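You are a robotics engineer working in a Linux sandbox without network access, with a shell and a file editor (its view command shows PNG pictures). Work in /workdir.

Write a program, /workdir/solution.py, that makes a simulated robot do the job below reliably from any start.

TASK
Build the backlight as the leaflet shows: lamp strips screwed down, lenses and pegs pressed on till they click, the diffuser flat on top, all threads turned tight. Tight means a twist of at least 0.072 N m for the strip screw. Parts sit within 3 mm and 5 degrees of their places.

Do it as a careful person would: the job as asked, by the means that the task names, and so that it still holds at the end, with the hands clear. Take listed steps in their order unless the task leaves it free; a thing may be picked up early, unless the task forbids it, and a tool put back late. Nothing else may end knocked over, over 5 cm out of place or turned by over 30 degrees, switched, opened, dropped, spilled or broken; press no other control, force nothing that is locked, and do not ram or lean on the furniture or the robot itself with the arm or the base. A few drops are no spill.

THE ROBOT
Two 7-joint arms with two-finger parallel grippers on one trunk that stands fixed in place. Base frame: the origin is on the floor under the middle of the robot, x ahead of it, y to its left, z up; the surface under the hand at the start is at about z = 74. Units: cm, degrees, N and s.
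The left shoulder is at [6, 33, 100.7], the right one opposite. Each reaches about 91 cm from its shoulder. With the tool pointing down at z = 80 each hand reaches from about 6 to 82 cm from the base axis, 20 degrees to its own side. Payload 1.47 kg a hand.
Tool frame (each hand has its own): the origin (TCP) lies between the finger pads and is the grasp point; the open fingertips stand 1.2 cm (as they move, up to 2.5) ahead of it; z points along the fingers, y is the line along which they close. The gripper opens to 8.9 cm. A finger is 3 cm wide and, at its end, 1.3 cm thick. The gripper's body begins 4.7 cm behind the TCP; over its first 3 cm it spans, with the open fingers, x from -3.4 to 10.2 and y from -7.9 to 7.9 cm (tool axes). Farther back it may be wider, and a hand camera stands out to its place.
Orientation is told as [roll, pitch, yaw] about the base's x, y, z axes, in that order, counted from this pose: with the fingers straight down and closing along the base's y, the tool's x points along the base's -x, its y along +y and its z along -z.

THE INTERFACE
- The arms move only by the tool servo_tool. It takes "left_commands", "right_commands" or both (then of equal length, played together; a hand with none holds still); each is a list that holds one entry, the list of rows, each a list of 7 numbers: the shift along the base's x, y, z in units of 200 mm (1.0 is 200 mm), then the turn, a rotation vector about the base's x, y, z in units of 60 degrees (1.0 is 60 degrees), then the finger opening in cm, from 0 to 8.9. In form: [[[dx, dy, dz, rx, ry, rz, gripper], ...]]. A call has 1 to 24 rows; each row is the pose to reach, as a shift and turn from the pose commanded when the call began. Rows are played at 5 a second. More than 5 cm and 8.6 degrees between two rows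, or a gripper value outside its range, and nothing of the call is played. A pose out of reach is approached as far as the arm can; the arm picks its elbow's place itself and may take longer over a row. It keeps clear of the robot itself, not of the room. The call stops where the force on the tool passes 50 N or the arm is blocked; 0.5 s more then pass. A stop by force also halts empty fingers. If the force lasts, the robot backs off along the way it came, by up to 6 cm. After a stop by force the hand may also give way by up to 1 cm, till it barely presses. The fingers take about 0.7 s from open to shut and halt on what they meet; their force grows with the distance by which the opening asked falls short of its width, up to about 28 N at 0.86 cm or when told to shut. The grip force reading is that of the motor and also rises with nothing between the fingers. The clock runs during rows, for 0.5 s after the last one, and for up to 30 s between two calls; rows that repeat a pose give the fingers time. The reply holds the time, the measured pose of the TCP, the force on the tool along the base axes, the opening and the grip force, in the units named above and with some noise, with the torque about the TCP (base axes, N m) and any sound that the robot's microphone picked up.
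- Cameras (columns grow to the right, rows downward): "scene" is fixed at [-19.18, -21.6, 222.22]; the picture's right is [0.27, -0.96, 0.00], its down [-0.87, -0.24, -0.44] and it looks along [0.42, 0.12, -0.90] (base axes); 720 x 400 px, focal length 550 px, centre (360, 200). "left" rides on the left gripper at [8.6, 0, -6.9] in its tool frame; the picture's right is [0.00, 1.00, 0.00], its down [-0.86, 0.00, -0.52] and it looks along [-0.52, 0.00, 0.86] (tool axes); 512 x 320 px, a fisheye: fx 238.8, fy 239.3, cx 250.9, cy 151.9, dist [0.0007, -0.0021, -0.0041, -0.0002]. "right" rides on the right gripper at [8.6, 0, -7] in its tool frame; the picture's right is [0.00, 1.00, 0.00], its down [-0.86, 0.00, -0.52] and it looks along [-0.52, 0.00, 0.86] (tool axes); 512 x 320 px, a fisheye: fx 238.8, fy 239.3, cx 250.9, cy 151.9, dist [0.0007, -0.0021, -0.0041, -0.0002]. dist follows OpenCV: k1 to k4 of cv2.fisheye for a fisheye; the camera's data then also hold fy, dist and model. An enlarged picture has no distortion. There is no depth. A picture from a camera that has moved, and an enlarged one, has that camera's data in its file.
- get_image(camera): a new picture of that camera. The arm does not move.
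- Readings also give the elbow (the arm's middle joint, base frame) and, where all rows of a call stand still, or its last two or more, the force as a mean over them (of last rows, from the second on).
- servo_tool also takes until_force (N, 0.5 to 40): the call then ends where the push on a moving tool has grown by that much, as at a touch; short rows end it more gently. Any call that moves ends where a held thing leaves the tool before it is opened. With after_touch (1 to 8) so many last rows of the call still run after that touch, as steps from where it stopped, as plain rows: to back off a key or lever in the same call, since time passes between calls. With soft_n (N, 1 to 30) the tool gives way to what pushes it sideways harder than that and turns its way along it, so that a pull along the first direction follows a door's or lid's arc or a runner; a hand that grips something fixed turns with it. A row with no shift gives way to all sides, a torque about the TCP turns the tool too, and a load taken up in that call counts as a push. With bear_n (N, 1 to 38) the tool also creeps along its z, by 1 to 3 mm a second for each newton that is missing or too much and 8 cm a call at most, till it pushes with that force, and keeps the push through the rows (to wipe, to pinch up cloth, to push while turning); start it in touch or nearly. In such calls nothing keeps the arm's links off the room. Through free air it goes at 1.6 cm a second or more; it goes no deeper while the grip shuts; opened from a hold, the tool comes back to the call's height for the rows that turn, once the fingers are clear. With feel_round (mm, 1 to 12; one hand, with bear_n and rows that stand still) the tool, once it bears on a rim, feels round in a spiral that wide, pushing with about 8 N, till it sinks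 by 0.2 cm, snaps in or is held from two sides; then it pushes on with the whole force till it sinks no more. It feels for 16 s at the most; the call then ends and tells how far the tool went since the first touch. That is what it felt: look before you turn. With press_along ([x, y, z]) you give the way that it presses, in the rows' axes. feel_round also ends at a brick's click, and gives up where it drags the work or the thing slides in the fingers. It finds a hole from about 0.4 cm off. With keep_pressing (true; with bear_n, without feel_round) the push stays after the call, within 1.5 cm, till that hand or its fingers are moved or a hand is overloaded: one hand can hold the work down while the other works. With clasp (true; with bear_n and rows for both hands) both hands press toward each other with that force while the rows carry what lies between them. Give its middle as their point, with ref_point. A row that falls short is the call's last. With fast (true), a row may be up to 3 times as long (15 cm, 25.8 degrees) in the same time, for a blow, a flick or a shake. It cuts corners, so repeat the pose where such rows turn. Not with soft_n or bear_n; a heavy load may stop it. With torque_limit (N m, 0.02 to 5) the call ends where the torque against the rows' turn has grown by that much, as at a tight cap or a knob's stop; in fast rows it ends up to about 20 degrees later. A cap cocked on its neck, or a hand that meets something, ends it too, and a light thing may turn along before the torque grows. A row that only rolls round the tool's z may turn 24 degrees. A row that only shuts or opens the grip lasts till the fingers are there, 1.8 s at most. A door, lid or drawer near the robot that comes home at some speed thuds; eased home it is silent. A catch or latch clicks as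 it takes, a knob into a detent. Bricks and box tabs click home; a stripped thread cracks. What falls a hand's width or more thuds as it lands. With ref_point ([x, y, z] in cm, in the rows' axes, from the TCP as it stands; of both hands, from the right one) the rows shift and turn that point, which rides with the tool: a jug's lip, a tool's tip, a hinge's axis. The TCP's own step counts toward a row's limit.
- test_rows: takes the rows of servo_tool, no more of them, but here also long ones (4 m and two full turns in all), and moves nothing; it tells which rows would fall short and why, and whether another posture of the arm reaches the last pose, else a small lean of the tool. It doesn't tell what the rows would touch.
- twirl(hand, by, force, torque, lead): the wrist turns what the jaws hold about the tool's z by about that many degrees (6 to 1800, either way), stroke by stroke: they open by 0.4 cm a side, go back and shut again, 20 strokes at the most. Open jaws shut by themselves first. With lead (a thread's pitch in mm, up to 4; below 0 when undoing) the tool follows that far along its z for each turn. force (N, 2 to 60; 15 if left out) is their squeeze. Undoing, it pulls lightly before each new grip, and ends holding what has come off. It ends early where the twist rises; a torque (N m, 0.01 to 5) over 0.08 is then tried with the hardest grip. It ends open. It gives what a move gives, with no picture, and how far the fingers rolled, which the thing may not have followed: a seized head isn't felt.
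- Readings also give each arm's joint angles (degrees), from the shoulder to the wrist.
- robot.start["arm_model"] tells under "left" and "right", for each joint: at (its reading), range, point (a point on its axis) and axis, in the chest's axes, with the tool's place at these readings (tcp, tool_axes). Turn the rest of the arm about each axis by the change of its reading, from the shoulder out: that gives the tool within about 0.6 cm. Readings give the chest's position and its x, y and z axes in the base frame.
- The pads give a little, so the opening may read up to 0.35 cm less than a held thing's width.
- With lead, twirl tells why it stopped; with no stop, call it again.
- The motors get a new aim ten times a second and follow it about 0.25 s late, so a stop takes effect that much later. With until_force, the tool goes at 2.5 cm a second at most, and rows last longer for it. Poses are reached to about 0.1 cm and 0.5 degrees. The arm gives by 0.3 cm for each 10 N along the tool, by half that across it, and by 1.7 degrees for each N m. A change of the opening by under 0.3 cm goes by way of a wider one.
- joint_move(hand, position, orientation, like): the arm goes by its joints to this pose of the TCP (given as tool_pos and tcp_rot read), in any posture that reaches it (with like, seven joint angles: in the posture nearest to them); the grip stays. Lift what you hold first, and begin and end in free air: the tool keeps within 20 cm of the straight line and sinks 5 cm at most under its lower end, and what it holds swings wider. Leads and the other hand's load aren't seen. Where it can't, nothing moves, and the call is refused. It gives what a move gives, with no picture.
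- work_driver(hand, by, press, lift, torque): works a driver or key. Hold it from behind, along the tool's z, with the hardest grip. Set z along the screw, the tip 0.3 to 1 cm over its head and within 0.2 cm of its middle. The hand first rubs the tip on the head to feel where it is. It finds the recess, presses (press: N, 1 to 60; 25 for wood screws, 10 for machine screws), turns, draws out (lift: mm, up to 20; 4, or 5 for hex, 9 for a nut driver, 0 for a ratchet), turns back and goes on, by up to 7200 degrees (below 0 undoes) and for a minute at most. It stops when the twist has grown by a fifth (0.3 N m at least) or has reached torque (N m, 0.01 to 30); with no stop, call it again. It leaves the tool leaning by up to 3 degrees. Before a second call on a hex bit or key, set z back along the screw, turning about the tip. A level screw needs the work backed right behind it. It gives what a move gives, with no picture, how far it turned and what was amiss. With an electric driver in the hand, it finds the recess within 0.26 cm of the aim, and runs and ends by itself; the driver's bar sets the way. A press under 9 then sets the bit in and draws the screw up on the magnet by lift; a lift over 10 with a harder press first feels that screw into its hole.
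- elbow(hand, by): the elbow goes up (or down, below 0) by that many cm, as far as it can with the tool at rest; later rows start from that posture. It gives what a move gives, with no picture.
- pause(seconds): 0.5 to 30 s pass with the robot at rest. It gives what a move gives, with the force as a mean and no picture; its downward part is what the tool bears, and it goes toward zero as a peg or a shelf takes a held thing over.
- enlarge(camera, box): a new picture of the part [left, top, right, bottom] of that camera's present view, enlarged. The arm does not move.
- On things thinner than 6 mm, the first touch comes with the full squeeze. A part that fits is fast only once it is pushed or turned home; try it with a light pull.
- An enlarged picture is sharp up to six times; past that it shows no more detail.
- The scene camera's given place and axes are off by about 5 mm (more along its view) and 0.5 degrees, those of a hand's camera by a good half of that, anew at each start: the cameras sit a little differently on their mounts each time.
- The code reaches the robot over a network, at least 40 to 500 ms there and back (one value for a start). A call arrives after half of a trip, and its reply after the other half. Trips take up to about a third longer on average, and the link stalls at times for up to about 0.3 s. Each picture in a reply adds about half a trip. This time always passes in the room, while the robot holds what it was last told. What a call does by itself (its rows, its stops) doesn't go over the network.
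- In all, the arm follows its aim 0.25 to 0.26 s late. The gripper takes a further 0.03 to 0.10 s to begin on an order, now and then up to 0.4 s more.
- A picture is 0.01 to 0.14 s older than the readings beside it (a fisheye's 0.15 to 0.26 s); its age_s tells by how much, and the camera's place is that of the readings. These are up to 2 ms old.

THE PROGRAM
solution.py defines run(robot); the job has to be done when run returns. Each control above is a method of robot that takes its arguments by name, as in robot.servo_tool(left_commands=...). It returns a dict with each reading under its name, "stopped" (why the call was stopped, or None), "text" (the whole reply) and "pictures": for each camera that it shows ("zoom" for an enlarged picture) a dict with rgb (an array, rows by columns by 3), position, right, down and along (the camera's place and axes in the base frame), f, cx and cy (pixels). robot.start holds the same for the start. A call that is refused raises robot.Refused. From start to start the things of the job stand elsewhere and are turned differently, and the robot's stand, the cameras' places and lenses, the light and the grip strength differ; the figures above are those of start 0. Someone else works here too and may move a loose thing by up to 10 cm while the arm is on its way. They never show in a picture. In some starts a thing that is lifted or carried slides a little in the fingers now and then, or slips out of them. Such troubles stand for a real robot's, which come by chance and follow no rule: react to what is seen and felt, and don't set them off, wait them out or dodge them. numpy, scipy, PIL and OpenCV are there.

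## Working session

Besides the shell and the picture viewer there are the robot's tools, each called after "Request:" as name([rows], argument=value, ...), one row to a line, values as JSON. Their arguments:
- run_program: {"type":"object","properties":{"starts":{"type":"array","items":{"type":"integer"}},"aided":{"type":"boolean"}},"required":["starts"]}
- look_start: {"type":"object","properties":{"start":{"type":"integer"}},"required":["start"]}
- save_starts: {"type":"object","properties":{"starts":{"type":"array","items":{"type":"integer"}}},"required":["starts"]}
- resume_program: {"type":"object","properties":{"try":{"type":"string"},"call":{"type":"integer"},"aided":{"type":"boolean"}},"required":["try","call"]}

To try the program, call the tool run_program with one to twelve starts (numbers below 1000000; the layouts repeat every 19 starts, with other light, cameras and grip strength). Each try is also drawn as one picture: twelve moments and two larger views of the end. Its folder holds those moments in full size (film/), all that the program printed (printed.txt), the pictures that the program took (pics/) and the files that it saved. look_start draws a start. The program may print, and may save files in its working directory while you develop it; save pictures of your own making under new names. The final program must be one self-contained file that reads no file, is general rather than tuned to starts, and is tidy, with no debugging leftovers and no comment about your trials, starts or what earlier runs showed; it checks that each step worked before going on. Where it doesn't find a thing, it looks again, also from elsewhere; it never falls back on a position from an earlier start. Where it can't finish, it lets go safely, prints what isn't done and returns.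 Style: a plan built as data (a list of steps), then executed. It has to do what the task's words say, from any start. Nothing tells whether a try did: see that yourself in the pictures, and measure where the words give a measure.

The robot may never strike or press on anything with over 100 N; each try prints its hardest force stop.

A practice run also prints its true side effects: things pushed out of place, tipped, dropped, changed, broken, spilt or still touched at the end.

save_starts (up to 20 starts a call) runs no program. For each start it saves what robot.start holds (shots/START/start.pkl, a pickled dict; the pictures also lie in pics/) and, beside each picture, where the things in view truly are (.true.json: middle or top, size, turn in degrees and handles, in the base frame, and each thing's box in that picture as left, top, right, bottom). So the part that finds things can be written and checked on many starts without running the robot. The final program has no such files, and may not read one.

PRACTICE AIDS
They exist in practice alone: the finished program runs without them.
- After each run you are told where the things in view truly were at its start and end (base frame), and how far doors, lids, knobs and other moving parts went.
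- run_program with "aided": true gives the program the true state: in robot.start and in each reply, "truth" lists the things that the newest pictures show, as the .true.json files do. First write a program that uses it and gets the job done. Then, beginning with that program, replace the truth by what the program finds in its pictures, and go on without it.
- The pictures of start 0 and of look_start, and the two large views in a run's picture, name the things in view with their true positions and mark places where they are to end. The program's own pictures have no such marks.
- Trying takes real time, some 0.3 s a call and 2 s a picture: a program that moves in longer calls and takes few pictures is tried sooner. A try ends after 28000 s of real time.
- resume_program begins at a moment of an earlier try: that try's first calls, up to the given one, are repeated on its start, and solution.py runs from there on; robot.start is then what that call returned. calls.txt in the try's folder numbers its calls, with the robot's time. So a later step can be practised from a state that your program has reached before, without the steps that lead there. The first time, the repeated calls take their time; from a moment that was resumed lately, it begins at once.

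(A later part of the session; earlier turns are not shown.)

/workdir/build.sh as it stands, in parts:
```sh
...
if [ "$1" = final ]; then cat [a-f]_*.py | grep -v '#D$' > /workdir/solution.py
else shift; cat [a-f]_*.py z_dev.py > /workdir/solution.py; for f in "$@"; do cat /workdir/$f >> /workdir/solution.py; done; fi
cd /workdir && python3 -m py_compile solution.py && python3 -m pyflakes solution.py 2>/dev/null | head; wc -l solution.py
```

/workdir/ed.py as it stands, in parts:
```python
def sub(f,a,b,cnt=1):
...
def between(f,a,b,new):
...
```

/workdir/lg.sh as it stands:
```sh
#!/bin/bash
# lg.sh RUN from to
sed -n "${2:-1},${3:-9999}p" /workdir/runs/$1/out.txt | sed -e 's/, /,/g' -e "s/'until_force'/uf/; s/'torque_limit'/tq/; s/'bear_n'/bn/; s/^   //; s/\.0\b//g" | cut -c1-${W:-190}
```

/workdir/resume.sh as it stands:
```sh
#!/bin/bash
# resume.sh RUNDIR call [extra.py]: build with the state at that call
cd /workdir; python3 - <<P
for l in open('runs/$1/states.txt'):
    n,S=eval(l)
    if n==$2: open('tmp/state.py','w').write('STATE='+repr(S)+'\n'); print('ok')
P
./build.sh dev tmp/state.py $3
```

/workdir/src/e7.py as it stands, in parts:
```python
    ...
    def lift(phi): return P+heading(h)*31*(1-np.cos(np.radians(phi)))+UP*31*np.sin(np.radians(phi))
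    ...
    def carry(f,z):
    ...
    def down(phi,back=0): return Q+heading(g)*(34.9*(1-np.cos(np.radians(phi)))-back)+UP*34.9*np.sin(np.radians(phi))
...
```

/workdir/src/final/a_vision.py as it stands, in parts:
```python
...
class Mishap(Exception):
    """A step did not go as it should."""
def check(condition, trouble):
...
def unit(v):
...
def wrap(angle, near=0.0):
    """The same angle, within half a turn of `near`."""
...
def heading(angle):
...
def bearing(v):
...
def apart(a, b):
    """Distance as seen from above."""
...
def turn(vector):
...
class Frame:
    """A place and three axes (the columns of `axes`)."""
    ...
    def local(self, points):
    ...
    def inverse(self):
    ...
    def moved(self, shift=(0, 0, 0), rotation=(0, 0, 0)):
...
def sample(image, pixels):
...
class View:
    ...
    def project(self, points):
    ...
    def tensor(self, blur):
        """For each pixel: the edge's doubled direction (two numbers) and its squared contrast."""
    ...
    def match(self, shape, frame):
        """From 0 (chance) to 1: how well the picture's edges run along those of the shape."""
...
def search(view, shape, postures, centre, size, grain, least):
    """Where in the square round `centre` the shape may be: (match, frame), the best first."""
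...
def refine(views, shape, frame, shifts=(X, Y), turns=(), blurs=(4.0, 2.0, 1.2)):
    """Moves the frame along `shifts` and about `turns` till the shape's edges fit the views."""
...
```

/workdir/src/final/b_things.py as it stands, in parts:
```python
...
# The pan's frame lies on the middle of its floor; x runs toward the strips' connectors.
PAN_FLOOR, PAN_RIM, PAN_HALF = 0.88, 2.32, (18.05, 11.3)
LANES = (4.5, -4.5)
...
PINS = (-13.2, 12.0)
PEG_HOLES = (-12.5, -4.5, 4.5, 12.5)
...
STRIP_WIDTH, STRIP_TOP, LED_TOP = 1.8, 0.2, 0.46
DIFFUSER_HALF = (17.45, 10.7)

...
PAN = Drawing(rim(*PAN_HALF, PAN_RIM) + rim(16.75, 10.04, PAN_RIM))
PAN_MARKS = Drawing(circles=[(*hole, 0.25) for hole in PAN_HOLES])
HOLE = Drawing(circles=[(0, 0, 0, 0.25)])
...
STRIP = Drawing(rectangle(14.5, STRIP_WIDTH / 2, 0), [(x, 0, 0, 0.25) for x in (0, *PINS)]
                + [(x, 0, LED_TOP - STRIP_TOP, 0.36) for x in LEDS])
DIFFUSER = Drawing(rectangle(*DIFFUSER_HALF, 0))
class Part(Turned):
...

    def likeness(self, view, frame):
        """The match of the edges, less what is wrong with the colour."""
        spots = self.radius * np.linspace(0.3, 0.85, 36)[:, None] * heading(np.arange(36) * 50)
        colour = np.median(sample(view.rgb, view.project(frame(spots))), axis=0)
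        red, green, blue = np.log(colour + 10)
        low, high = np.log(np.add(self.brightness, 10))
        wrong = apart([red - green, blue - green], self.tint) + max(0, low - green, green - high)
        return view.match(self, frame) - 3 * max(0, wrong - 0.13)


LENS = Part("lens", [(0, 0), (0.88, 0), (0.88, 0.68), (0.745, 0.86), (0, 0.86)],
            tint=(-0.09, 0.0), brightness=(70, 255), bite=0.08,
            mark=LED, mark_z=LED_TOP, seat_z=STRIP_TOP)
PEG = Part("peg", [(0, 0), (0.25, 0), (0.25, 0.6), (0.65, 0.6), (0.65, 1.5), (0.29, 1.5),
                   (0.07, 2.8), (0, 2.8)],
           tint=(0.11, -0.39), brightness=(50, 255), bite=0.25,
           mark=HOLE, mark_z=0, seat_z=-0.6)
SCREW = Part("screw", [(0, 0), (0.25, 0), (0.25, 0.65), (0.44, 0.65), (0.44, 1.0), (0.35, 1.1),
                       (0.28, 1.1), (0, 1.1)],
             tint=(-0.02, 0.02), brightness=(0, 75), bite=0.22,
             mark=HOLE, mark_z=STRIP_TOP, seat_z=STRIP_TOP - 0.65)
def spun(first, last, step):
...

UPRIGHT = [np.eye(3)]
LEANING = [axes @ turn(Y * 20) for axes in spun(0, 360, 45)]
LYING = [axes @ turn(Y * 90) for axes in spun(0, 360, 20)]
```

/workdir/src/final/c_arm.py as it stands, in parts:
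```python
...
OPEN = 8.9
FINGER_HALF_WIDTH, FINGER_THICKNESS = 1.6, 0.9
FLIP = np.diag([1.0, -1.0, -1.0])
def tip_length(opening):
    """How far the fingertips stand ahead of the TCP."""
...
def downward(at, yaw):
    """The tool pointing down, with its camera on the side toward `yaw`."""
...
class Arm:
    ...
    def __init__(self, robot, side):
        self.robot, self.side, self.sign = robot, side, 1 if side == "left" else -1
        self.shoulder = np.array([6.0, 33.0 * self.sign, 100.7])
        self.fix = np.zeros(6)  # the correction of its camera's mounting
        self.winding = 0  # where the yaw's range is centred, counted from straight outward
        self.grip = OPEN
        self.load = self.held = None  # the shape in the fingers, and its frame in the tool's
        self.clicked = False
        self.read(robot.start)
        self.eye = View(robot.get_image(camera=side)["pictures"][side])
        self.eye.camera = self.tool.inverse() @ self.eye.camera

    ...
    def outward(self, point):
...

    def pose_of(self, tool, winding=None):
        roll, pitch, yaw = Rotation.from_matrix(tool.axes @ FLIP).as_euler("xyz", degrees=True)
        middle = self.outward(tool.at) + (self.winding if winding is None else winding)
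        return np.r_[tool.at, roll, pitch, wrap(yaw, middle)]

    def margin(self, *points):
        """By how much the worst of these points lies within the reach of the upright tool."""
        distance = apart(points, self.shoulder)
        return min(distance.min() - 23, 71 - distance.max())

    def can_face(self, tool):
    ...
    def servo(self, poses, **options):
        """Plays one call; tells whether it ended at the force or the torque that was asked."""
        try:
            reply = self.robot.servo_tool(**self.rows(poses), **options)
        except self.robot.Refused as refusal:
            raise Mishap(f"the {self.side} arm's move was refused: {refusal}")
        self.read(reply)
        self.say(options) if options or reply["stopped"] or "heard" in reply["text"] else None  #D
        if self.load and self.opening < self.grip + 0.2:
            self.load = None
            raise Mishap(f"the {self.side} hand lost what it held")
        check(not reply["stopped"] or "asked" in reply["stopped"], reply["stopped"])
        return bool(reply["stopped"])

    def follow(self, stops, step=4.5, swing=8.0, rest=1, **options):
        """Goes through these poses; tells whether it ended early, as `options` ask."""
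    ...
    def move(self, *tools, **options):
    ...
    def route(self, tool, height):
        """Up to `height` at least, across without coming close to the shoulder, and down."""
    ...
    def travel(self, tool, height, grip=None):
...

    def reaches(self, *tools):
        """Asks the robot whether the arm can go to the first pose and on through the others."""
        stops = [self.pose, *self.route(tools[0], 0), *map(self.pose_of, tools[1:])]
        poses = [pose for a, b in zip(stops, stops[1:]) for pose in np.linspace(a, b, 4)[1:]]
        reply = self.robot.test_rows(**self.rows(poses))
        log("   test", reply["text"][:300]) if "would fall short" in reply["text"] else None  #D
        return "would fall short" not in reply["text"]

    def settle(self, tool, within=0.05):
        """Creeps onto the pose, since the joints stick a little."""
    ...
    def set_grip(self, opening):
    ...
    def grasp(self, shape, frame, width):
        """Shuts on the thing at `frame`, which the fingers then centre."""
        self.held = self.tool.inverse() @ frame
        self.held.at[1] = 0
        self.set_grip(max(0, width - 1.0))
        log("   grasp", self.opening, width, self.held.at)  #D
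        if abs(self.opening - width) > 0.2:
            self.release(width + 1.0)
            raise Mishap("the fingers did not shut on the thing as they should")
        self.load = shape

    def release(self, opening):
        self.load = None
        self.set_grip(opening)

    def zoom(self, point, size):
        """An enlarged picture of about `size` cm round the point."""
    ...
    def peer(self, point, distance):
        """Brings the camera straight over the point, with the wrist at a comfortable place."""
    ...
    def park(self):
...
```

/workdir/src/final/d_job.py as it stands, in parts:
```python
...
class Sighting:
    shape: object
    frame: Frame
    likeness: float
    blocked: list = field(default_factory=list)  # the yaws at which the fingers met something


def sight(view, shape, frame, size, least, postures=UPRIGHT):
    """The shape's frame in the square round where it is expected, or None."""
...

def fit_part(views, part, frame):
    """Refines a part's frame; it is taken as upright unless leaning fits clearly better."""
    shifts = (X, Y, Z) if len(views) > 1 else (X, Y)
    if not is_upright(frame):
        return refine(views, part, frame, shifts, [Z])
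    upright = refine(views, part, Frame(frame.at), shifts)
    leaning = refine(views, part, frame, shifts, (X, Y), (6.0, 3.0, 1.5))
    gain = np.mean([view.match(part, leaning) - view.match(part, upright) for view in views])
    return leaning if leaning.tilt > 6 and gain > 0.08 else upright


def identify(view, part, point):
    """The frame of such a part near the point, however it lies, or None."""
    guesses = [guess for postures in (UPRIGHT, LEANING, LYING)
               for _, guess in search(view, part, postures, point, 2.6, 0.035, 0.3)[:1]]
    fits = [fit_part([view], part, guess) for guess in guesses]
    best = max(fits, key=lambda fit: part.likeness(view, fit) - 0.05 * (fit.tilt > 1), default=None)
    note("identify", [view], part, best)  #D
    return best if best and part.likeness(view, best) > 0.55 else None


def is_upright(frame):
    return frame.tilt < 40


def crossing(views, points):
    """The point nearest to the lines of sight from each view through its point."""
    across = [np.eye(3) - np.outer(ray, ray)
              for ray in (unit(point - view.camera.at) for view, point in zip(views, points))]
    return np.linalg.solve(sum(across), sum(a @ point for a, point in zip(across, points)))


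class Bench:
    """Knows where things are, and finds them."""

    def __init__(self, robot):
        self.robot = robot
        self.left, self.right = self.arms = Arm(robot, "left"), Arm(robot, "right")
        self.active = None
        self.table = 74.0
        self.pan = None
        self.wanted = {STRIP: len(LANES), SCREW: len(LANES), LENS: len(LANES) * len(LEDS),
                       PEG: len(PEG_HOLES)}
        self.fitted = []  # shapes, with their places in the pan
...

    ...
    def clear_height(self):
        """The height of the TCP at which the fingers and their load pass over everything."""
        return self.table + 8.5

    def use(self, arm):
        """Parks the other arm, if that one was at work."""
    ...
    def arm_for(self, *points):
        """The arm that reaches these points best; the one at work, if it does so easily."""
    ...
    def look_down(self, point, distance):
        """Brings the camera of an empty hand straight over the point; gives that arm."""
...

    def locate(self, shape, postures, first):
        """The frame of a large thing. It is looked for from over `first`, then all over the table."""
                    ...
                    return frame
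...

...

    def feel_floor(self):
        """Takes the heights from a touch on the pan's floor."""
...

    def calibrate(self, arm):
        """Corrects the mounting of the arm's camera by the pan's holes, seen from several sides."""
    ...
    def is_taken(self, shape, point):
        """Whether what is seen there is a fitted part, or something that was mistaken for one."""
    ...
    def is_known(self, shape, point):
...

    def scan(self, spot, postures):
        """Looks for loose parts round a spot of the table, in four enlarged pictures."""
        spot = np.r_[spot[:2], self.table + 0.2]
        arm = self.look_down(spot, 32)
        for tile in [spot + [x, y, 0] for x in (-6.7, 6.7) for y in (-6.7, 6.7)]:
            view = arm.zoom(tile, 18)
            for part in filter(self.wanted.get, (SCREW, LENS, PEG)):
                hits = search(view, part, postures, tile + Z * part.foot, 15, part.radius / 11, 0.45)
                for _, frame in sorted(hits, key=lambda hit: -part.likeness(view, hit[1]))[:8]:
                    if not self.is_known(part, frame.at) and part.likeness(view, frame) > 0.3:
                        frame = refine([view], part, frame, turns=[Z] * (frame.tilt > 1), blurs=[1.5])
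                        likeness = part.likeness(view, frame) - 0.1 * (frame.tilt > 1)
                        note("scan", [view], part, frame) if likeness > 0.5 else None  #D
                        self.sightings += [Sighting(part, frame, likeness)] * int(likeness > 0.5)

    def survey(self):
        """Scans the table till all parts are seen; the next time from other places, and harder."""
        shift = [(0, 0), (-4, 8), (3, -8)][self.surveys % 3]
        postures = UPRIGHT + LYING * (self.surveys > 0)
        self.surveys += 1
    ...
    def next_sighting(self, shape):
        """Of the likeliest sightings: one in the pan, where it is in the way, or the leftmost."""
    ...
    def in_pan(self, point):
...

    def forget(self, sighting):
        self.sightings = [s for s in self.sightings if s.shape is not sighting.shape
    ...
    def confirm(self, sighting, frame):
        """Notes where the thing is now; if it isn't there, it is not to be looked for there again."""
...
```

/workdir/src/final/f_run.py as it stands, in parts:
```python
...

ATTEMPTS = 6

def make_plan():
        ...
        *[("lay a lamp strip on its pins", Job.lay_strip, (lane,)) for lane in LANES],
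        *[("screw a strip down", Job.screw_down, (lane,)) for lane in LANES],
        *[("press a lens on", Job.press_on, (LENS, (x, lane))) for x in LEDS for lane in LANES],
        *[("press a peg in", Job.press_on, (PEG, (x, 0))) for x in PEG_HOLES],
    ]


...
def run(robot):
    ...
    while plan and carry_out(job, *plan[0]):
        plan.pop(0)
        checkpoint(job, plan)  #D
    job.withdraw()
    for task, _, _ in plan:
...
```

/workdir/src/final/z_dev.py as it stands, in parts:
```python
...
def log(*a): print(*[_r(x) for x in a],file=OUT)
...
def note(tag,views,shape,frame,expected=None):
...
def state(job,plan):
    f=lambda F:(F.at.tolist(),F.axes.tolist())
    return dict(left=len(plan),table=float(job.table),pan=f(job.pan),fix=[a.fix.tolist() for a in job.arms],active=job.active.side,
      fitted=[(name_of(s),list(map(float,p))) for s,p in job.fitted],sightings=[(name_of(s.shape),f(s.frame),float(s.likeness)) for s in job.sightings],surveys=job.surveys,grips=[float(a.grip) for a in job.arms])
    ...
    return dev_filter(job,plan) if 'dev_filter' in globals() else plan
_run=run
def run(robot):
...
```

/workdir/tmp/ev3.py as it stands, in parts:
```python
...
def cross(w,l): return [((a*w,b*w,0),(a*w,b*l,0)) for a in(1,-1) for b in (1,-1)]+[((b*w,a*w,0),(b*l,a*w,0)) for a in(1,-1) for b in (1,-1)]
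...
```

```bash
cd /workdir
cd src/final && git mv 2>/dev/null; mv f_run.py g_run.py && rm e_steps.py && cd ../.. && sed -i 's/\[a-f\]/[a-g]/g' build.sh && sed -i 's/\[a-e\]/[a-f]/' dv.py
cat > src/final/e_take.py <<'E'

# ---------------------------------------------------------------- taking a small part

HOVER = 3.5  # how far the hand stands back to look at what it will take or where that goes
PLAY = 0.8  # by how much the fingers open wider than the thing between them
BAY = (-8.5, 0, 0)  # a free piece of the pan's floor that both hands reach
TUMBLE_LEAN = -70
STEM_WIDTH = 0.5


@dataclass
class Grasp:
    tool: Frame
    width: float
    lean: float
    purpose: str  # "fit", "move", "tumble" or "hand over"
    cost: float


def leaning(yaw, lean):
    """The axes of a tool whose back leans toward its camera, which is on the side toward `yaw`."""
    return turn(Z * yaw) @ turn(Y * lean) @ FLIP


def pinching(frame, yaw, lean, offset, bite):
    """The tool with the frame's origin `offset` from the pads' middle and `bite` behind their ends."""
    up = frame.axes[:, 2]
    side = unit(np.cross(up, heading(yaw)))
    axes = np.c_[np.cross(side, up), side, up] @ leaning(0, lean)
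    return Frame(frame.at, axes) @ Frame([-offset, 0, bite - tip_length(2)])


def back(tool, distance):
    return tool @ Frame(Z * -distance)


def fingertips(tool, width):
    """The four outer corners of the fingers' ends, open round a thing of this width."""
    half = (width + PLAY) / 2 + FINGER_THICKNESS
    return tool([[x, y, tip_length(2)] for x in (-FINGER_HALF_WIDTH, FINGER_HALF_WIDTH)
                 for y in (-half, half)])


def finger_skin(tool, width):
    """Points close round the ends and the narrow sides of the open fingers."""
    edge, inner, outer = FINGER_HALF_WIDTH + 0.15, width / 2 - 0.15, (width + PLAY) / 2 + 0.15
    ends = np.mgrid[-edge:edge:36j, inner:outer + FINGER_THICKNESS:15j, 0:0:1j].reshape(3, -1).T
    sides = np.mgrid[-edge:edge:2j, inner:outer + 1.3:9j, -5:-0.3:24j].reshape(3, -1).T
    finger = np.vstack([ends, sides]) + Z * tip_length(2)
    return tool(np.vstack([finger, finger * [1, -1, 1]]))


def is_lying_with_stem(part, frame):
    return part is not LENS and not is_standing(frame)


def grasps_of(part, frame, side):
    """The ways for that side's hand to take the part as it lies.

    Upright, it can be fitted at once unless the hand has to lean to get at it. The left hand takes
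    a lying peg or screw by its stem to hand it over; the right one tumbles whatever else is not
    upright. Either may also just move it to the bay.
    """
    top, level, width = bearing(frame.axes[:, 2]), Frame(frame.at), 2 * part.radius
    grasps = []

    def add(frame, yaws, holds, width, purpose, cost):
        grasps.extend(Grasp(pinching(frame, yaw, lean, offset, bite), width, lean, purpose,
                            cost + 0.3 * abs(offset) - lean / 100)
                      for yaw in yaws for lean, offset, bite in holds)

    bite = part.bite if is_standing(frame) else 0.32
    straight = [(0, offset, bite) for offset in np.linspace(-1.2, 1.2, 9)]
    by_corner = [(lean, -1.3, 0.3) for lean in (-25, -45)]
    yaws = range(0, 360, 10) if is_standing(frame) else (top, top + 180)
    if is_upright(frame):
        add(frame, yaws, straight, width, "fit", 0)
        add(frame, yaws, by_corner, width, "move", 0.5)
        return grasps
    add(level, yaws, straight + by_corner, width, "move", 1.5)
    if not is_standing(frame):
        middle = Frame(frame(Z * (part.h[0] + part.h[-1]) / 2))
        add(middle, (top + 90, top - 90), straight + by_corner, np.ptp(part.h), "move", 2.5)
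    if is_lying_with_stem(part, frame) and side == "left":
        offset = -(FINGER_HALF_WIDTH + 0.12 + part.half_body)
        add(level, [top + 180], [(0, offset, 0.32)], STEM_WIDTH, "hand over", -0.5)
    if not is_lying_with_stem(part, frame) and side == "right":
        add(level, yaws if is_standing(frame) else [top], [(0, -1.2, 0.35)], width, "tumble", -0.5)
    return grasps


class Picker(Bench):
    """Gets small parts into a hand, upright, wherever and however they lie."""

    def examine(self, arm, sighting):
        """Looks at the part from straight above, and notes how it lies."""
        part, at = sighting.shape, sighting.frame.at
        arm.peer(at, 24)
        view = arm.zoom(at, 9)
        found = identify(view, part, np.r_[at[:2], self.ground(at)])
        self.confirm(sighting, found if found and not self.is_taken(part, found.at) else None)
        return view

    def risk(self, arm, view, sighting, grasp):
        """Grows with the edges that show under the fingers, and with what else speaks against it."""
        part, frame, tool = sighting.shape, sighting.frame, grasp.tool
        skin = finger_skin(tool, grasp.width)
        height = skin[:, 2] - self.table
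        aside = ~part.covers(frame.local(skin * [1, 1, 0] + Z * frame.at[2]), 0.2)
        edges = np.sqrt(sample(view.tensor(2.0), view.project(skin))[:, 2])
        edges = np.clip(edges - 0.04, 0, 0.2) * np.interp(height, [0.85, 1, 2, 3.5], [1, 0.5, 0.25, 0])
        clutter = 30 * np.mean((edges * aside) ** 3) ** (1 / 3)

        beyond = (abs(self.pan.local(skin)[:, :2]) - PAN_HALF).max(axis=1)
        on_wall = ((beyond > -PAN_WALL) & (beyond < 0) & (height < PAN_FLOOR + PAN_GUIDES)).mean()
        along, across, _ = self.pan.local(frame.at)
        hand = tool([[x, y, -7] for x, y in ((11, -3), (11, 3), (-3.4, -8.6), (-3.4, 8.6),
                                             (3.4, -8.6), (3.4, 8.6))] + [[0, 0, -20]])
        near_leaflet = abs(along) < 26 and across > PAN_HALF[1]
        overhang = max(0, hand[:, 0].max() - frame.at[0] - 6.5) * near_leaflet

        tips = fingertips(tool, grasp.width)
        scrape = max(0, frame.at[2] - part.depth(frame) - tips[:, 2].min())
        tried = sum(0.7 * (grasp.lean == 0) + 4 * np.exp(-apart(tips[:, None], other).min(axis=1).mean())
                    for other in sighting.blocked)
        stretch = max(0, -arm.margin(hand[-1])) / 2 + abs(arm.pose_of(tool)[5] - arm.pose[5]) / 900
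        return grasp.cost + clutter + 20 * np.sqrt(on_wall) + overhang + 5 * scrape + tried + stretch

    def choose_grasp(self, arm, view, sighting):
        grasps = [grasp for grasp in grasps_of(sighting.shape, sighting.frame, arm.side)
                  if arm.can_face(grasp.tool)]
        grasps.sort(key=lambda grasp: self.risk(arm, view, sighting, grasp))
        refused = []
        for grasp in grasps:
            pose = arm.pose_of(grasp.tool)
            if all(abs(pose - other)[3:].sum() > 5 for other in refused):
                if arm.reaches(back(grasp.tool, HOVER), grasp.tool):
                    log("   grasp", grasp.purpose, "yaw", grasp.tool.yaw, "lean", grasp.lean, "offset", grasp.tool.local(sighting.frame.at)[0], "w", grasp.width, "risk", self.risk(arm, view, sighting, grasp), "refused", len(refused))  #D
                    return grasp
                refused.append(pose)
        raise Mishap("the hand cannot get at it")

    def reach_in(self, arm, tool):
        """From hovering to the grasp; tells by how much something kept the fingers from it."""
        if not arm.move(back(tool, 1.5), step=1.0, until_force=4):
            arm.settle(back(tool, 1.5), within=0.07)
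            if not arm.move(tool, step=0.3, until_force=3):
                arm.settle(tool, within=0.07)
        return arm.tool.local(tool.at)[2]

    def pick(self, arm, sighting):
        """Takes the part up, by another grasp if the fingers meet something; gives that grasp."""
        part, view = sighting.shape, self.examine(arm, sighting)
        for _ in range(6):
            seen, grasp = sighting.frame, self.choose_grasp(arm, view, sighting)
            arm.travel(back(grasp.tool, HOVER), self.clear_height, grasp.width + PLAY)
            views = [view, arm.zoom(seen.at, 6.5)]
            near = self.confirm(sighting, sight(views[1], part, seen, 3, 0.25))
            middle = crossing(views, [seen.at, near.at])
            check(apart(middle, seen.at) < 0.35, "it was moved while the hand came")
            frame = sighting.frame = fit_part(views, part, Frame(middle, seen.axes))
            note("hover", views, part, frame, seen)  #D
            if frame.axes[:, 2] @ seen.axes[:, 2] < np.cos(np.radians(7)):
                continue
            tool = grasp.tool.moved(frame.at - seen.at)
            tips = fingertips(tool, grasp.width)
            tool = tool.moved(Z * max(0, frame.at[2] - part.depth(frame) + 0.1 - tips[:, 2].min()))
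            if self.reach_in(arm, tool) < 0.13:
                self.forget(sighting)
                arm.grasp(part, frame, grasp.width)
                arm.lean = grasp.lean
                arm.lift()
                return grasp
            log("   blocked", arm.tool.local(tool.at), fingertips(arm.tool, grasp.width)[:, 2].min())  #D
            sighting.blocked.append(tips)
            arm.move(back(tool, HOVER), step=1.5)
        raise Mishap("the fingers met something beside it")

    def set_down(self, arm):
        """Puts the held part down in the bay; a lying one so that either hand can take it."""
        part, bay = arm.load, self.pan(BAY)

        def awkwardness(yaw):
            top = leaning(yaw, arm.lean) @ arm.held.axes[:, 2]
            if arm.lean == TUMBLE_LEAN:
                return abs(wrap(yaw - self.pan.yaw - 180))
            return abs(wrap(bearing(top) - 70)) if abs(top[2]) < 0.7 else abs(yaw - arm.outward(bay))

        axes = leaning(min(arm.outward(bay) + np.arange(-135, 136, 5), key=awkwardness), arm.lean)
        arm.carry(Frame(bay + Z * 3.5 - axes @ arm.held.at, axes), self.clear_height)
        arm.shift(Z * -1.8, step=1.0, until_force=3) or arm.shift(Z * -2, step=0.12, until_force=2)
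        self.sightings.append(Sighting(part, arm.tool @ arm.held, 1.0))
        arm.release(arm.opening + PLAY)
        arm.move(back(arm.tool, 4), step=1.5)

    def hand_over(self):
        """The left hand holds a part by its stem; the right one takes it by its body."""
        giver, taker, part = self.left, self.right, self.left.load
        axes = leaning(90, 45)
        giver.carry(Frame([40, 0, self.table + 13] - axes @ giver.held.at, axes), self.table + 13)
        frame = giver.tool @ giver.held
        tool = pinching(frame, -90, 0, 0, part.bite)
        self.active = None
        taker.travel(back(tool, 9), 0, 2 * part.radius + PLAY)
        taker.move(back(tool, HOVER), step=2)
        view = taker.zoom(frame.at, 6)
        near = sight(view, part, frame, 1.6, 0.25)
        check(near, "it has slid in the fingers")
        shift = tool.axes[:, 1] * ((near.at - frame.at) @ tool.axes[:, 1])
        check(self.reach_in(taker, tool.moved(shift)) < 0.2, "the hands met")
        taker.grasp(part, frame.moved(shift), 2 * part.radius)
        taker.lean = 0
        giver.release(STEM_WIDTH + 1.5)
        giver.move(back(giver.tool, 8), step=2)
        return self.use(taker)

    def fetch(self, part, goal):
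        """Gets one such part, upright, into a hand that reaches the goal; gives that arm."""
        for _ in range(6):
            sighting = self.next_sighting(part)
            frame = sighting.frame
            arm = (self.arm_for(frame.at, goal) if is_upright(frame)
                   else self.left if is_lying_with_stem(part, frame) else self.right)
            arm = self.use(arm if arm.margin(frame.at) > 0 else self.arm_for(frame.at))
            purpose = self.pick(arm, sighting).purpose
            if purpose == "hand over":
                return self.hand_over()
            if purpose == "fit" and (arm.margin(goal) > 0 or arm is self.arm_for(goal)):
                return arm
            if purpose == "tumble":
                arm.lean = TUMBLE_LEAN
            self.set_down(arm)
        raise Mishap("it would not stand upright")

E
cat > src/final/f_steps.py <<'E'

# ---------------------------------------------------------------- the steps

TIGHT = 0.09  # N m
EDGE = Frame([-DIFFUSER_HALF[0], -5.5, -DIFFUSER_THICKNESS])  # where the diffuser is held
CARRY_SLOPE = 16


def under(plate, slope, opening, depth=2.5):
    """The tool whose lower pad is under the plate's near edge, dipping by `slope` against it."""
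    pad = plate @ EDGE @ Frame(axes=turn(Y * slope) @ turn(Z * 35) @ np.c_[Y, Z, X])
    return pad @ Frame([0, opening / 2, depth - tip_length(opening)])


def raised(plate, angle, pivot):
    """The plate with its near edge raised, turned about a line `pivot` beyond its middle."""
    return plate @ Frame(X * pivot, turn(Y * angle)) @ Frame(X * -pivot)


class Job(Picker):
    """The steps of the job. Each raises Mishap unless it has worked."""

    def get_ready(self):
        self.find_pan()
        self.feel_floor()
        for arm in self.active, self.other(self.active):
            self.calibrate(arm)

    def line_up(self, arm, hover, mark, place, size):
        """Hovers over the pan and corrects the pan's place by a mark; finds it anew if it is gone."""
        for _ in range(3):
            self.use(arm).carry(hover(), self.clear_height)
            expected = Frame(self.pan(place()))
            found = sight(arm.zoom(expected.at, size), mark, expected, 1.6, 0.45)
            if found and apart(found.at, expected.at) < 0.7:
                self.pan = self.pan.moved(found.at - expected.at)
                return
            self.find_pan()
        raise Mishap("its place in the pan was not seen")

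    # Strips

    def pick_strip(self, goal):
        strip = self.locate(STRIP, spun(0, 360, 2), self.pan([-40, 3, 0]), (1.8, 0.8, 2.8))
        arm = self.use(self.arm_for(strip.at, goal.at))
        arm.peer(strip.at, 34)
        views = [arm.zoom(strip.at, 31)]
        strip = sight(views[0], STRIP, strip, 3, 0.5, spun(-2, 2.1, 0.5) + spun(178, 182.1, 0.5))
        check(strip, "it is not where it was seen")
        strip = refine(views, STRIP, strip, (X, Y, Z), [strip.axes[:, 1], Z])
        pegs = search(views[0], PEG, UPRIGHT, strip.at - Z * 0.5, 14, 0.06, 0.45)
        pegs = [frame.at for _, frame in pegs if PEG.likeness(views[0], frame) > 0.45]
        holds = [Frame([along, 0, tip_length(2) - 0.35], turn(Z * side) @ FLIP)
                 for along in (0, 1.5, -1.5, 3, -3) for side in (0, 180)]

        def crowding(hold):
            tips = fingertips(strip @ hold, STRIP_WIDTH)
            room = min((apart([*tips, tips[::2].mean(axis=0), tips[1::2].mean(axis=0)], peg).min()
                        for peg in pegs), default=9)
            on_wall = self.in_wall(finger_skin(strip @ hold, STRIP_WIDTH)).mean()
            return max(0, 1.6 - room) + 5 * on_wall + 0.02 * abs(hold.at[0])

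        holds = [hold for hold in holds if arm.can_face(strip @ hold) and arm.can_face(goal @ hold)]
        check(holds, "the hand cannot turn the strip far enough")
        hold = min(holds, key=crowding)
        arm.travel(back(strip @ hold, HOVER), self.clear_height, STRIP_WIDTH + PLAY)
        views.append(arm.zoom(strip(hold.at * X), 14))
        near = sight(views[1], STRIP, strip, 2, 0.45)
        check(near, "it was moved while the hand came")
        strip = Frame(crossing(views, [strip.at, near.at]), strip.axes)
        strip = refine(views, STRIP, strip, (X, Y, Z), [strip.axes[:, 1], Z])
        note("strip", views, STRIP, strip)  #D
        check(self.reach_in(arm, strip @ hold) < 0.3, "the fingers met something beside the strip")
        arm.grasp(STRIP, strip, STRIP_WIDTH)
        arm.lift()
        return arm

    def lay_strip(self, lane):
        place = Frame([0, lane, STRIP_TOP])
        arm = self.pick_strip(self.pan @ place)
        self.line_up(arm, lambda: (self.pan @ place @ arm.held.inverse()).moved(Z * (HOVER + 1)),
                     HOLE, lambda: [4.5 * np.sign(arm.held.axes[0, 0]), 0, 0], 16)
        expected = arm.tool @ arm.held
        view = arm.zoom(arm.tool(arm.held.at + X * 4), 18)
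        held = sight(view, STRIP, expected, 5, 0.3)
        check(held, "the strip has slid in the fingers")
        held = refine([view], STRIP, held, (X, Y, Z), [held.axes[:, 1], Z], (6.0, 3.0, 1.5))
        note("held strip", [view], STRIP, held, expected)  #D
        check(view.match(STRIP, held) > 0.5, "the strip has slid in the fingers")
        arm.held = arm.tool.inverse() @ held
        tool = self.pan @ place @ arm.held.inverse()
        arm.move(tool.moved(Z * 1.1), step=1.5)
        arm.settle(tool.moved(Z * 1.1))
        arm.shift(Z * -1.3, step=0.2, until_force=3)
        log("   strip height", arm.tool.at - tool.at)  #D
        arm.release(STRIP_WIDTH + PLAY)
        arm.shift(Z * 4)
        view = self.find_pan()
        strip = sight(view, STRIP, self.pan @ place, 1.5, 0.5, spun(-1.5, 1.6, 0.5))
        check(strip, "the strip is not in its place")
        ends = [[x, 0, 0] for x in PINS]
        log("   strip ends", apart(strip(ends), (self.pan @ place)(ends)))  #D
        check(apart(strip(ends), (self.pan @ place)(ends)).max() < 0.17, "the strip is off its pins")
        self.book(STRIP, place.at)

    # Lenses, pegs and screws

    def bring_over(self, arm, place, yaw, aside=(0, 0, 0)):
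        """Lowers the held part onto its place till it touches; gives the tool with the part home."""
        part = arm.load

        def home():
            tool = downward(self.pan([*place, part.seat_z]), yaw)
            return tool.moved(-tool.axes @ arm.held.at)

        self.line_up(arm, lambda: home().moved(Z * (HOVER + 0.3)), part.mark,
                     lambda: [*place, part.mark_z], 5)
        expected = arm.tool @ arm.held
        view = arm.zoom(expected.at, 4.5)
        held = sight(view, part, expected, 1.6, 0.2)
        check(held, "it has slid in the fingers")
        note("held", [view], part, held, expected)  #D
        arm.held = arm.tool.inverse() @ held
        start = home().moved(Z * (part.mark_z - part.seat_z + part.foot + 0.3) + aside)
        arm.move(start, step=1.5, until_force=3)
        arm.settle(start, within=0.04)
        arm.clicked = False
        arm.shift(Z * (home().at[2] - start.at[2] - 0.3), step=0.15, until_force=3)
        log("   touch", arm.tool.at - home().at)  #D
        return home()

    def press_on(self, part, place):
        goal = self.pan([*place, 0])
        arm = self.fetch(part, goal)
        yaw = min(self.pan.yaw + np.array([0, 180]), key=lambda yaw: abs(wrap(yaw - arm.outward(goal))))
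        home = self.bring_over(arm, place, yaw)
        for options in dict(bear_n=8), dict(bear_n=13), dict(bear_n=14, feel_round=3):
            if not arm.clicked:
                arm.servo([arm.pose] * 6, **options)
                log("   pressed", arm.tool.at - home.at)  #D
        check(arm.clicked, "it did not click")
        self.book(part, [*place, part.seat_z])
        arm.release(2 * part.radius + PLAY)
        arm.shift(Z * 4)

    def start_screw(self, lane):
        """Turns the screw into its hole till a light pull shows that the thread has caught."""
        goal = self.pan([0, lane, 0])
        arm = self.fetch(SCREW, goal)
        for aside in 0 * X, 0 * X, *0.09 * heading(np.array([0, 120, 240])):
            self.bring_over(arm, (0, lane), arm.outward(goal) + 135, aside)
            axis = Frame(arm.tool(arm.held.at))
            arm.move(*[axis @ Frame(axes=axes) @ axis.inverse() @ arm.tool
                       for axes in spun(-20, -281, -20)], bear_n=4)
            if arm.shift(Z * 0.7, step=0.1, until_force=7):
                self.book(SCREW, [0, lane, SCREW.seat_z])
                return arm.release(2 * SCREW.radius + PLAY)
        raise Mishap("its thread does not catch")

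    def tighten(self, lane):
        """Turns the screw by its head, stroke by stroke, till the twist ends two strokes early."""
        hole = self.pan([0, lane, STRIP_TOP])
        arm = self.use(self.arm_for(hole))
        first, last = arm.outward(hole) + np.array([1, -1]) * arm.WRIST_RANGE
        start = downward(hole + Z * (tip_length(1) + 0.1), first)
        arm.travel(back(start, HOVER), 0, 2 * SCREW.radius + PLAY)
        check(self.reach_in(arm, start) < 0.15, "the fingers met the screw's head")
        stops = 0
        for _ in range(14):
            arm.set_grip(0)
            check(abs(arm.opening - 2 * SCREW.radius) < 0.15, "its head is not between the fingers")
            end = np.r_[hole[:2], arm.pose[2:5], last]
            stops = stops + 1 if arm.follow([end], swing=23, rest=0, torque_limit=TIGHT) else 0
            log("   stroke", first - arm.pose[5], arm.tool.at - hole, np.array(arm.reply[arm.side + "_moment"]))  #D
            arm.set_grip(2 * SCREW.radius + PLAY)
            if stops == 2:
                break
            arm.follow([np.r_[arm.pose[:5], first]], swing=23)
            arm.settle(start)
        check(stops == 2, "it does not get tight")
        dev_tight(self, arm, hole)  #D
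        arm.shift(Z * 2.5)
        seated = Frame(hole + Z * SCREW.half_body)
        head = sight(arm.zoom(seated.at, 4), SCREW, seated, 1.2, 0.3)
        self.find_pan()
        check(head and apart(head.at, seated.at) < 0.2, "its head is not down on the strip")

    # The diffuser

    def seat(self):
        """The diffuser's frame when it lies on the pan, with its near edge at the right."""
        return self.pan @ Frame(Z * (PAN_RIM + DIFFUSER_THICKNESS), turn(Z * 180))

    def swing_out(self):
        """Takes the right hand to where it changes between pointing down and lying flat."""
        self.right.travel(downward(self.right.shoulder + [29, -25, 0], -190), 0, OPEN)

    def pick_diffuser(self, plate):
        """Hooks a finger under the near edge, raises that edge and shuts the hand on it."""
        arm = self.use(self.right)
        self.swing_out()
        before = under(plate @ Frame(X * -3.5), 31, OPEN)
        arm.move(before.moved(Z * 8))
        check(not arm.move(before, under(plate.moved(Z * -0.3), 31, OPEN), step=1.5, until_force=6),
              "the finger met something under the diffuser")
        arm.move(*[under(raised(plate, angle, 13.5), 31 * (1 - angle / CARRY_SLOPE), OPEN)
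                   for angle in np.linspace(1, CARRY_SLOPE, 8)], step=1.2, swing=3)
        plate = raised(plate, CARRY_SLOPE, 13.5)
        for arm.grip in 8, 7, 5.8, 4.5, 3, 1.8, 0.8:
            arm.move(under(plate, 0, arm.grip), rest=0)
        arm.move(under(plate, 0, DIFFUSER_THICKNESS))
        arm.grasp(DIFFUSER, plate, DIFFUSER_THICKNESS)
        return arm

    def lay_diffuser(self):
        self.find_pan()
        plate = self.locate(DIFFUSER, spun(-45, 135, 2), self.pan([33, 2, 0]), (3.2,))
        arm = self.pick_diffuser(plate)
        goal = raised(self.seat() @ Frame(X * -0.5), CARRY_SLOPE, DIFFUSER_HALF[0])
        start = arm.tool @ arm.held
        swing = Rotation.from_matrix(goal.axes @ start.axes.T).as_rotvec(degrees=True)
        way = [start.moved(share * (goal.at - start.at) + Z * 9, share * swing)
               for share in np.linspace(0, 1, 10)] + [goal.moved(Z * 6)]
        arm.move(*[frame @ arm.held.inverse() for frame in way], step=2, swing=4)
        self.active = None
        self.left.peer(self.pan([-5, 0, PAN_RIM]), 38)
        for height in 6, 2:
            expected = arm.tool @ arm.held
            view = self.left.zoom(self.pan([-3, 0, PAN_RIM]), 44)
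            held = sight(view, DIFFUSER, expected, 6, 0.2, spun(-8, 8.1, 1))
            check(held, "the diffuser is not seen in the hand")
            held = refine([view], DIFFUSER, held, (X, Y), [held.axes[:, 1], Z])
            note("held plate", [view], DIFFUSER, held, expected)  #D
            arm.held = arm.tool.inverse() @ held
            arm.move(goal.moved(Z * 2) @ arm.held.inverse(), step=1)
        arm.shift(Z * -2.5, step=0.4, until_force=3)
        self.left.zoom(self.pan([-3, 0, PAN_RIM]), 44)  #D
        grip = arm.tool @ under(Frame(), 0, DIFFUSER_THICKNESS).inverse()
        arm.load = None
        for arm.grip in 0.8, 1.8, 3, 4.5, 5.8, 7, 8, OPEN:
            arm.move(under(grip, 0, arm.grip), rest=0)
        self.left.zoom(self.pan([-3, 0, PAN_RIM]), 44)  #D
        shift = (grip @ EDGE).at - (goal @ EDGE).at
        lowered = [under(raised(goal, -angle, DIFFUSER_HALF[0]).moved(shift * [1, 1, 0]), 4.1 * angle, OPEN)
                   for angle in np.linspace(1, 11, 8)]
        arm.move(*lowered, step=1.2, swing=5)
        self.left.zoom(self.pan([-3, 0, PAN_RIM]), 44)  #D
        away = self.pan.axes[:, 0]
        arm.shift(2.6 * away - 1.8 * Z, step=0.5, until_force=5)
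        arm.shift(2 * away + Z, step=1)
        arm.shift(Z * 10)
        self.swing_out()
        self.active = self.left
        self.right.park()
        self.left.peer(self.seat().at, 36)
        view = self.left.zoom(self.seat().at, 44)
        plate = sight(view, DIFFUSER, self.seat(), 6, 0.2, spun(-8, 8.1, 1))

    def book(self, shape, place):
        self.fitted.append((shape, place))
        self.wanted[shape] -= 1

    def let_go(self):
        """Takes the hands up and puts down what they still hold."""
        for arm in self.right, self.left:
            if arm is self.active or self.active is None:
                arm.move(back(arm.tool, 3), step=1.5, until_force=15)
        for arm in self.arms:
            if arm.load is STRIP:
                self.use(arm).carry(self.pan @ arm.held.inverse().moved(Z * 4), self.clear_height)
                arm.shift(Z * -4, step=0.2, until_force=2)
                arm.release(STRIP_WIDTH + PLAY)
                arm.shift(Z * 4)
            elif arm.load:
                self.set_down(self.use(arm))

    def recover(self):
        """After a mishap: hands free, and a fresh look round where it happened."""
        self.trouble = (self.active or self.left).tool.at
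        self.let_go()
        if not self.wanted[STRIP]:
            self.scan(self.trouble, ANY_POSTURE)

    def withdraw(self):
        self.let_go()
        for arm in self.arms:
            arm.park()

E
python3 - <<'E'
from ed import *
# things
sub('b_things.py','PAN_FLOOR, PAN_RIM, PAN_HALF = 0.88, 2.32, (18.05, 11.3)','PAN_HALF, PAN_WALL = (18.05, 11.3), 1.3\nPAN_FLOOR = 0.88  # above the table\nPAN_RIM, PAN_GUIDES = 2.32, 3.2  # above the floor')
sub('b_things.py','DIFFUSER_HALF = (17.45, 10.7)','DIFFUSER_HALF, DIFFUSER_THICKNESS = (17.45, 10.7), 0.2')
sub('b_things.py','    def likeness(self','''    def depth(self, frame):
        """How far its lowest point lies under its frame."""
        tilt = np.radians(frame.tilt)
        return (self.r * np.sin(tilt) - self.h * np.cos(tilt)).max()

    def covers(self, points, margin):
        """Which of these points, given in its frame, lie within the margin of it."""
        heights = self.h + np.arange(len(self.h)) * 1e-6
        radii = [np.interp(points[:, 2] + d, heights, self.r, -9, -9) for d in (-margin, 0, margin)]
        return apart(points, [0, 0]) < np.max(radii, axis=0) + margin

    def likeness(self''')
sub('b_things.py','''UPRIGHT = [np.eye(3)]
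''','''UPRIGHT, INVERTED = [np.eye(3)], [turn(X * 180)]
''')
sub('b_things.py','''for axes in spun(0, 360, 20)]
''','''for axes in spun(0, 360, 20)]
ANY_POSTURE = UPRIGHT + INVERTED + LYING


def is_upright(frame):
    return frame.tilt < 40


def is_standing(frame):
    """Upright or upside down."""
    return abs(frame.tilt - 90) > 50
''')
# arm
sub('c_arm.py','''        self.winding = 0  # where the yaw's range is centred, counted from straight outward
''','')
sub('c_arm.py','''        self.clicked = False
''','''        self.lean = 0  # the tool's lean at which that thing can be set down
        self.clicked = False
''')
between('c_arm.py','    def pose_of','    def margin','''    def pose_of(self, tool, winding=None):
        """The wrist is wound least with the tool down, but far round with the hand lying flat."""
        roll, pitch, yaw = Rotation.from_matrix(tool.axes @ FLIP).as_euler("xyz", degrees=True)
        if winding is None:
            winding = 170 * self.sign * (abs(roll) > 30)
        return np.r_[tool.at, roll, pitch, wrap(yaw, self.outward(tool.at) + winding)]

''')
sub('c_arm.py','''        if self.load and self.opening < self.grip + 0.2:
''','''        if self.load and (self.opening < self.grip + 0.1 or "left the tool" in reply["text"]):
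''')
sub('c_arm.py','''    def reaches(self''','''    def carry(self, tool, height):
        self.follow(self.route(tool, height), step=3, rest=2)

    def reaches(self''')
sub('c_arm.py','''        log("   test", reply["text"][:300]) if "would fall short" in reply["text"] else None  #D
''','')
sub('c_arm.py','''        self.held.at[1] = 0
''','''        self.held.at[1] *= abs(self.held.at[1]) > 0.3
''')
sub('c_arm.py','''    def release(self''','''    def lift(self):
        if self.shift(Z * 3, step=1.0, until_force=8):
            self.release(self.opening + 1.0)
            raise Mishap("it does not come loose")

    def release(self''')
# bench
between('d_job.py','def fit_part','def crossing','''def fit_part(views, part, frame):
    """Refines a part's frame, either way round; leaning or upside down only if that fits better."""
    shifts = (X, Y, Z) if len(views) > 1 else (X, Y)
    fits = []
    for guess in frame, frame @ Frame(axes=INVERTED[0]):
        if is_standing(guess):
            plumb = Frame(guess.at, (UPRIGHT if is_upright(guess) else INVERTED)[0])
            fits.append(refine(views, part, plumb, shifts))
        if is_upright(guess):
            fits.append(refine(views, part, guess, shifts, (X, Y), (6.0, 3.0, 1.5)))
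        if not is_standing(guess):
            turns = [Z, unit(np.cross(Z, guess.axes[:, 2]))][:len(views)]
            fits.append(refine(views, part, guess, shifts, turns))
    log("      fits", [(round(fit.tilt), round(np.mean([view.match(part, fit) for view in views]), 2).item()) for fit in fits]) if len(views) > 1 else None  #D
    return max(fits, key=lambda fit: np.mean([view.match(part, fit) for view in views]) - doubt(fit))


def doubt(frame):
    """By how much a part must fit better in this posture than upright."""
    return np.interp(frame.tilt, [0, 1, 7, 40, 180], [0, 1, 0.08, 0.05, 0.04])


def identify(view, part, ground):
    """The frame of such a part near this point of the ground, however it lies, or None."""
    fits = []
    for postures in UPRIGHT, LEANING, LYING:
        middle = ground + Z * part.depth(Frame(axes=postures[0]))
        fits += [fit_part([view], part, guess)
                 for _, guess in search(view, part, postures, middle, 3, 0.035, 0.3)[:1]]
    best = max(fits, key=lambda fit: part.likeness(view, fit) - doubt(fit), default=None)
    note("identify", [view], part, best)  #D
    return best if best and part.likeness(view, best) > 0.55 else None


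''')
between('d_job.py','    def locate(self','    def feel_floor','''    def locate(self, shape, postures, first, heights):
        """The frame of a large thing that lies at about one of these heights over the table.

        It is looked for where a mishap has just been, from over `first`, then all over the table.
        """
        lookouts = sorted(([x, y] for x in (36, 52) for y in range(-60, 61, 20)),
                          key=lambda spot: apart(spot, first))
        for spot in [self.trouble] * (self.trouble is not None) + [first, *lookouts]:
            spot = np.r_[spot[:2], self.table]
            view = self.look_down(spot, 37).zoom(spot, 48)
            for height in heights:
                for _, frame in search(view, shape, postures, spot + Z * height, 30, 0.2, 0.25)[:3]:
                    frame = refine([view], shape, frame, turns=[Z], blurs=(2.0, 1.2))
                    if shape is not PAN and 0.3 < view.match(shape, frame) < 0.75:
                        frame = refine([view], shape, frame, (X, Y, Z), [frame.axes[:, 1], Z])
                    note("locate", [view], shape, frame) if view.match(shape, frame) > 0.4 else None  #D
                    if view.match(shape, frame) > 0.55 and not self.is_taken(shape, frame.at):
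                        return frame
        raise Mishap("it was not found")

    def find_pan(self):
        """Finds the pan's rim in a wide view, then its holes in a close one."""
        self.trouble = None
        pan = self.locate(PAN, spun(-135, -44, 2), self.pan.at if self.pan else (42, -14), [PAN_FLOOR])
        view = self.active.zoom(pan.at, 28)
        self.pan = sight(view, PAN_MARKS, pan, 1.2, 0.3, spun(-1, 1.1, 0.5)) or pan
        return view

''')
sub('d_job.py','''        self.pan = None
''','''        self.pan = None
        self.trouble = None  # where the last mishap happened
''')
sub('d_job.py','''    blocked: list = field(default_factory=list)  # the yaws at which the fingers met something''','''    blocked: list = field(default_factory=list)  # where the fingertips were kept from going''')
sub('d_job.py','return self.table + 8.5','return self.table + 8.0')
between('d_job.py','    def scan(self','    def survey','''    def scan(self, spot, postures):
        """Looks for loose parts round a spot of the table, in four enlarged pictures."""
        spot = np.r_[spot[:2], self.table]
        arm = self.look_down(spot, 32)
        for tile in [spot + [x, y, 0] for x in (-6.7, 6.7) for y in (-6.7, 6.7)]:
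            view = arm.zoom(tile, 18)
            for part in filter(self.wanted.get, (SCREW, LENS, PEG)):
                middle = np.r_[tile[:2], self.ground(tile) + part.foot]
                hits = search(view, part, postures, middle, 15, part.radius / 11, 0.45)
                for _, frame in sorted(hits, key=lambda hit: -part.likeness(view, hit[1]))[:8]:
                    if not self.is_known(part, frame.at) and part.likeness(view, frame) > 0.3:
                        turns = [] if is_standing(frame) else [Z]
                        frame = refine([view], part, frame, turns=turns, blurs=[1.5])
                        likeness = part.likeness(view, frame) - 2 * doubt(frame)
                        note("scan", [view], part, frame) if likeness > 0.5 else None  #D
                        self.sightings += [Sighting(part, frame, likeness)] * int(likeness > 0.5)

''')
sub('d_job.py','postures = UPRIGHT + LYING * (self.surveys > 0)','postures = ANY_POSTURE if self.surveys else UPRIGHT')
sub('d_job.py','''    def forget(self''','''    def in_wall(self, points):
        """Which of these points lie in the pan's wall, taken as high as its corner guides."""
        points = self.pan.local(points)
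        beyond = (abs(points[:, :2]) - PAN_HALF).max(axis=1)
        return (beyond > -PAN_WALL) & (beyond < 0) & (points[:, 2] < PAN_GUIDES)

    def ground(self, point):
        """About how high a thing stands there."""
        return self.pan.at[2] if self.in_pan(point) else self.table + 0.2

    def forget(self''')
sub('e_take.py','''        beyond = (abs(self.pan.local(skin)[:, :2]) - PAN_HALF).max(axis=1)
        on_wall = ((beyond > -PAN_WALL) & (beyond < 0) & (height < PAN_FLOOR + PAN_GUIDES)).mean()
''','''        on_wall = self.in_wall(skin).mean()
''')
sub('g_run.py','''        *[("screw a strip down", Job.screw_down, (lane,)) for lane in LANES],
''','''        *[(task, step, (lane,)) for lane in LANES
          for task, step in (("start a screw", Job.start_screw), ("turn it tight", Job.tighten))],
''')
sub('g_run.py','''for x in PEG_HOLES],
''','''for x in PEG_HOLES],
        ("lay the diffuser on top", Job.lay_diffuser, ()),
''')
sub('g_run.py','ATTEMPTS = 6','ATTEMPTS = 8')
sub('g_run.py','''        plan.pop(0)
''','''        plan.pop(0)
        job.trouble = None
''')
sub('z_dev.py','active=job.active.side','active=(job.active or job.left).side')
sub('z_dev.py','_run=run','def dev_tight(job,arm,hole): pass\n_run=run')
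E
./build.sh dev
```

```text
1445 solution.py
```

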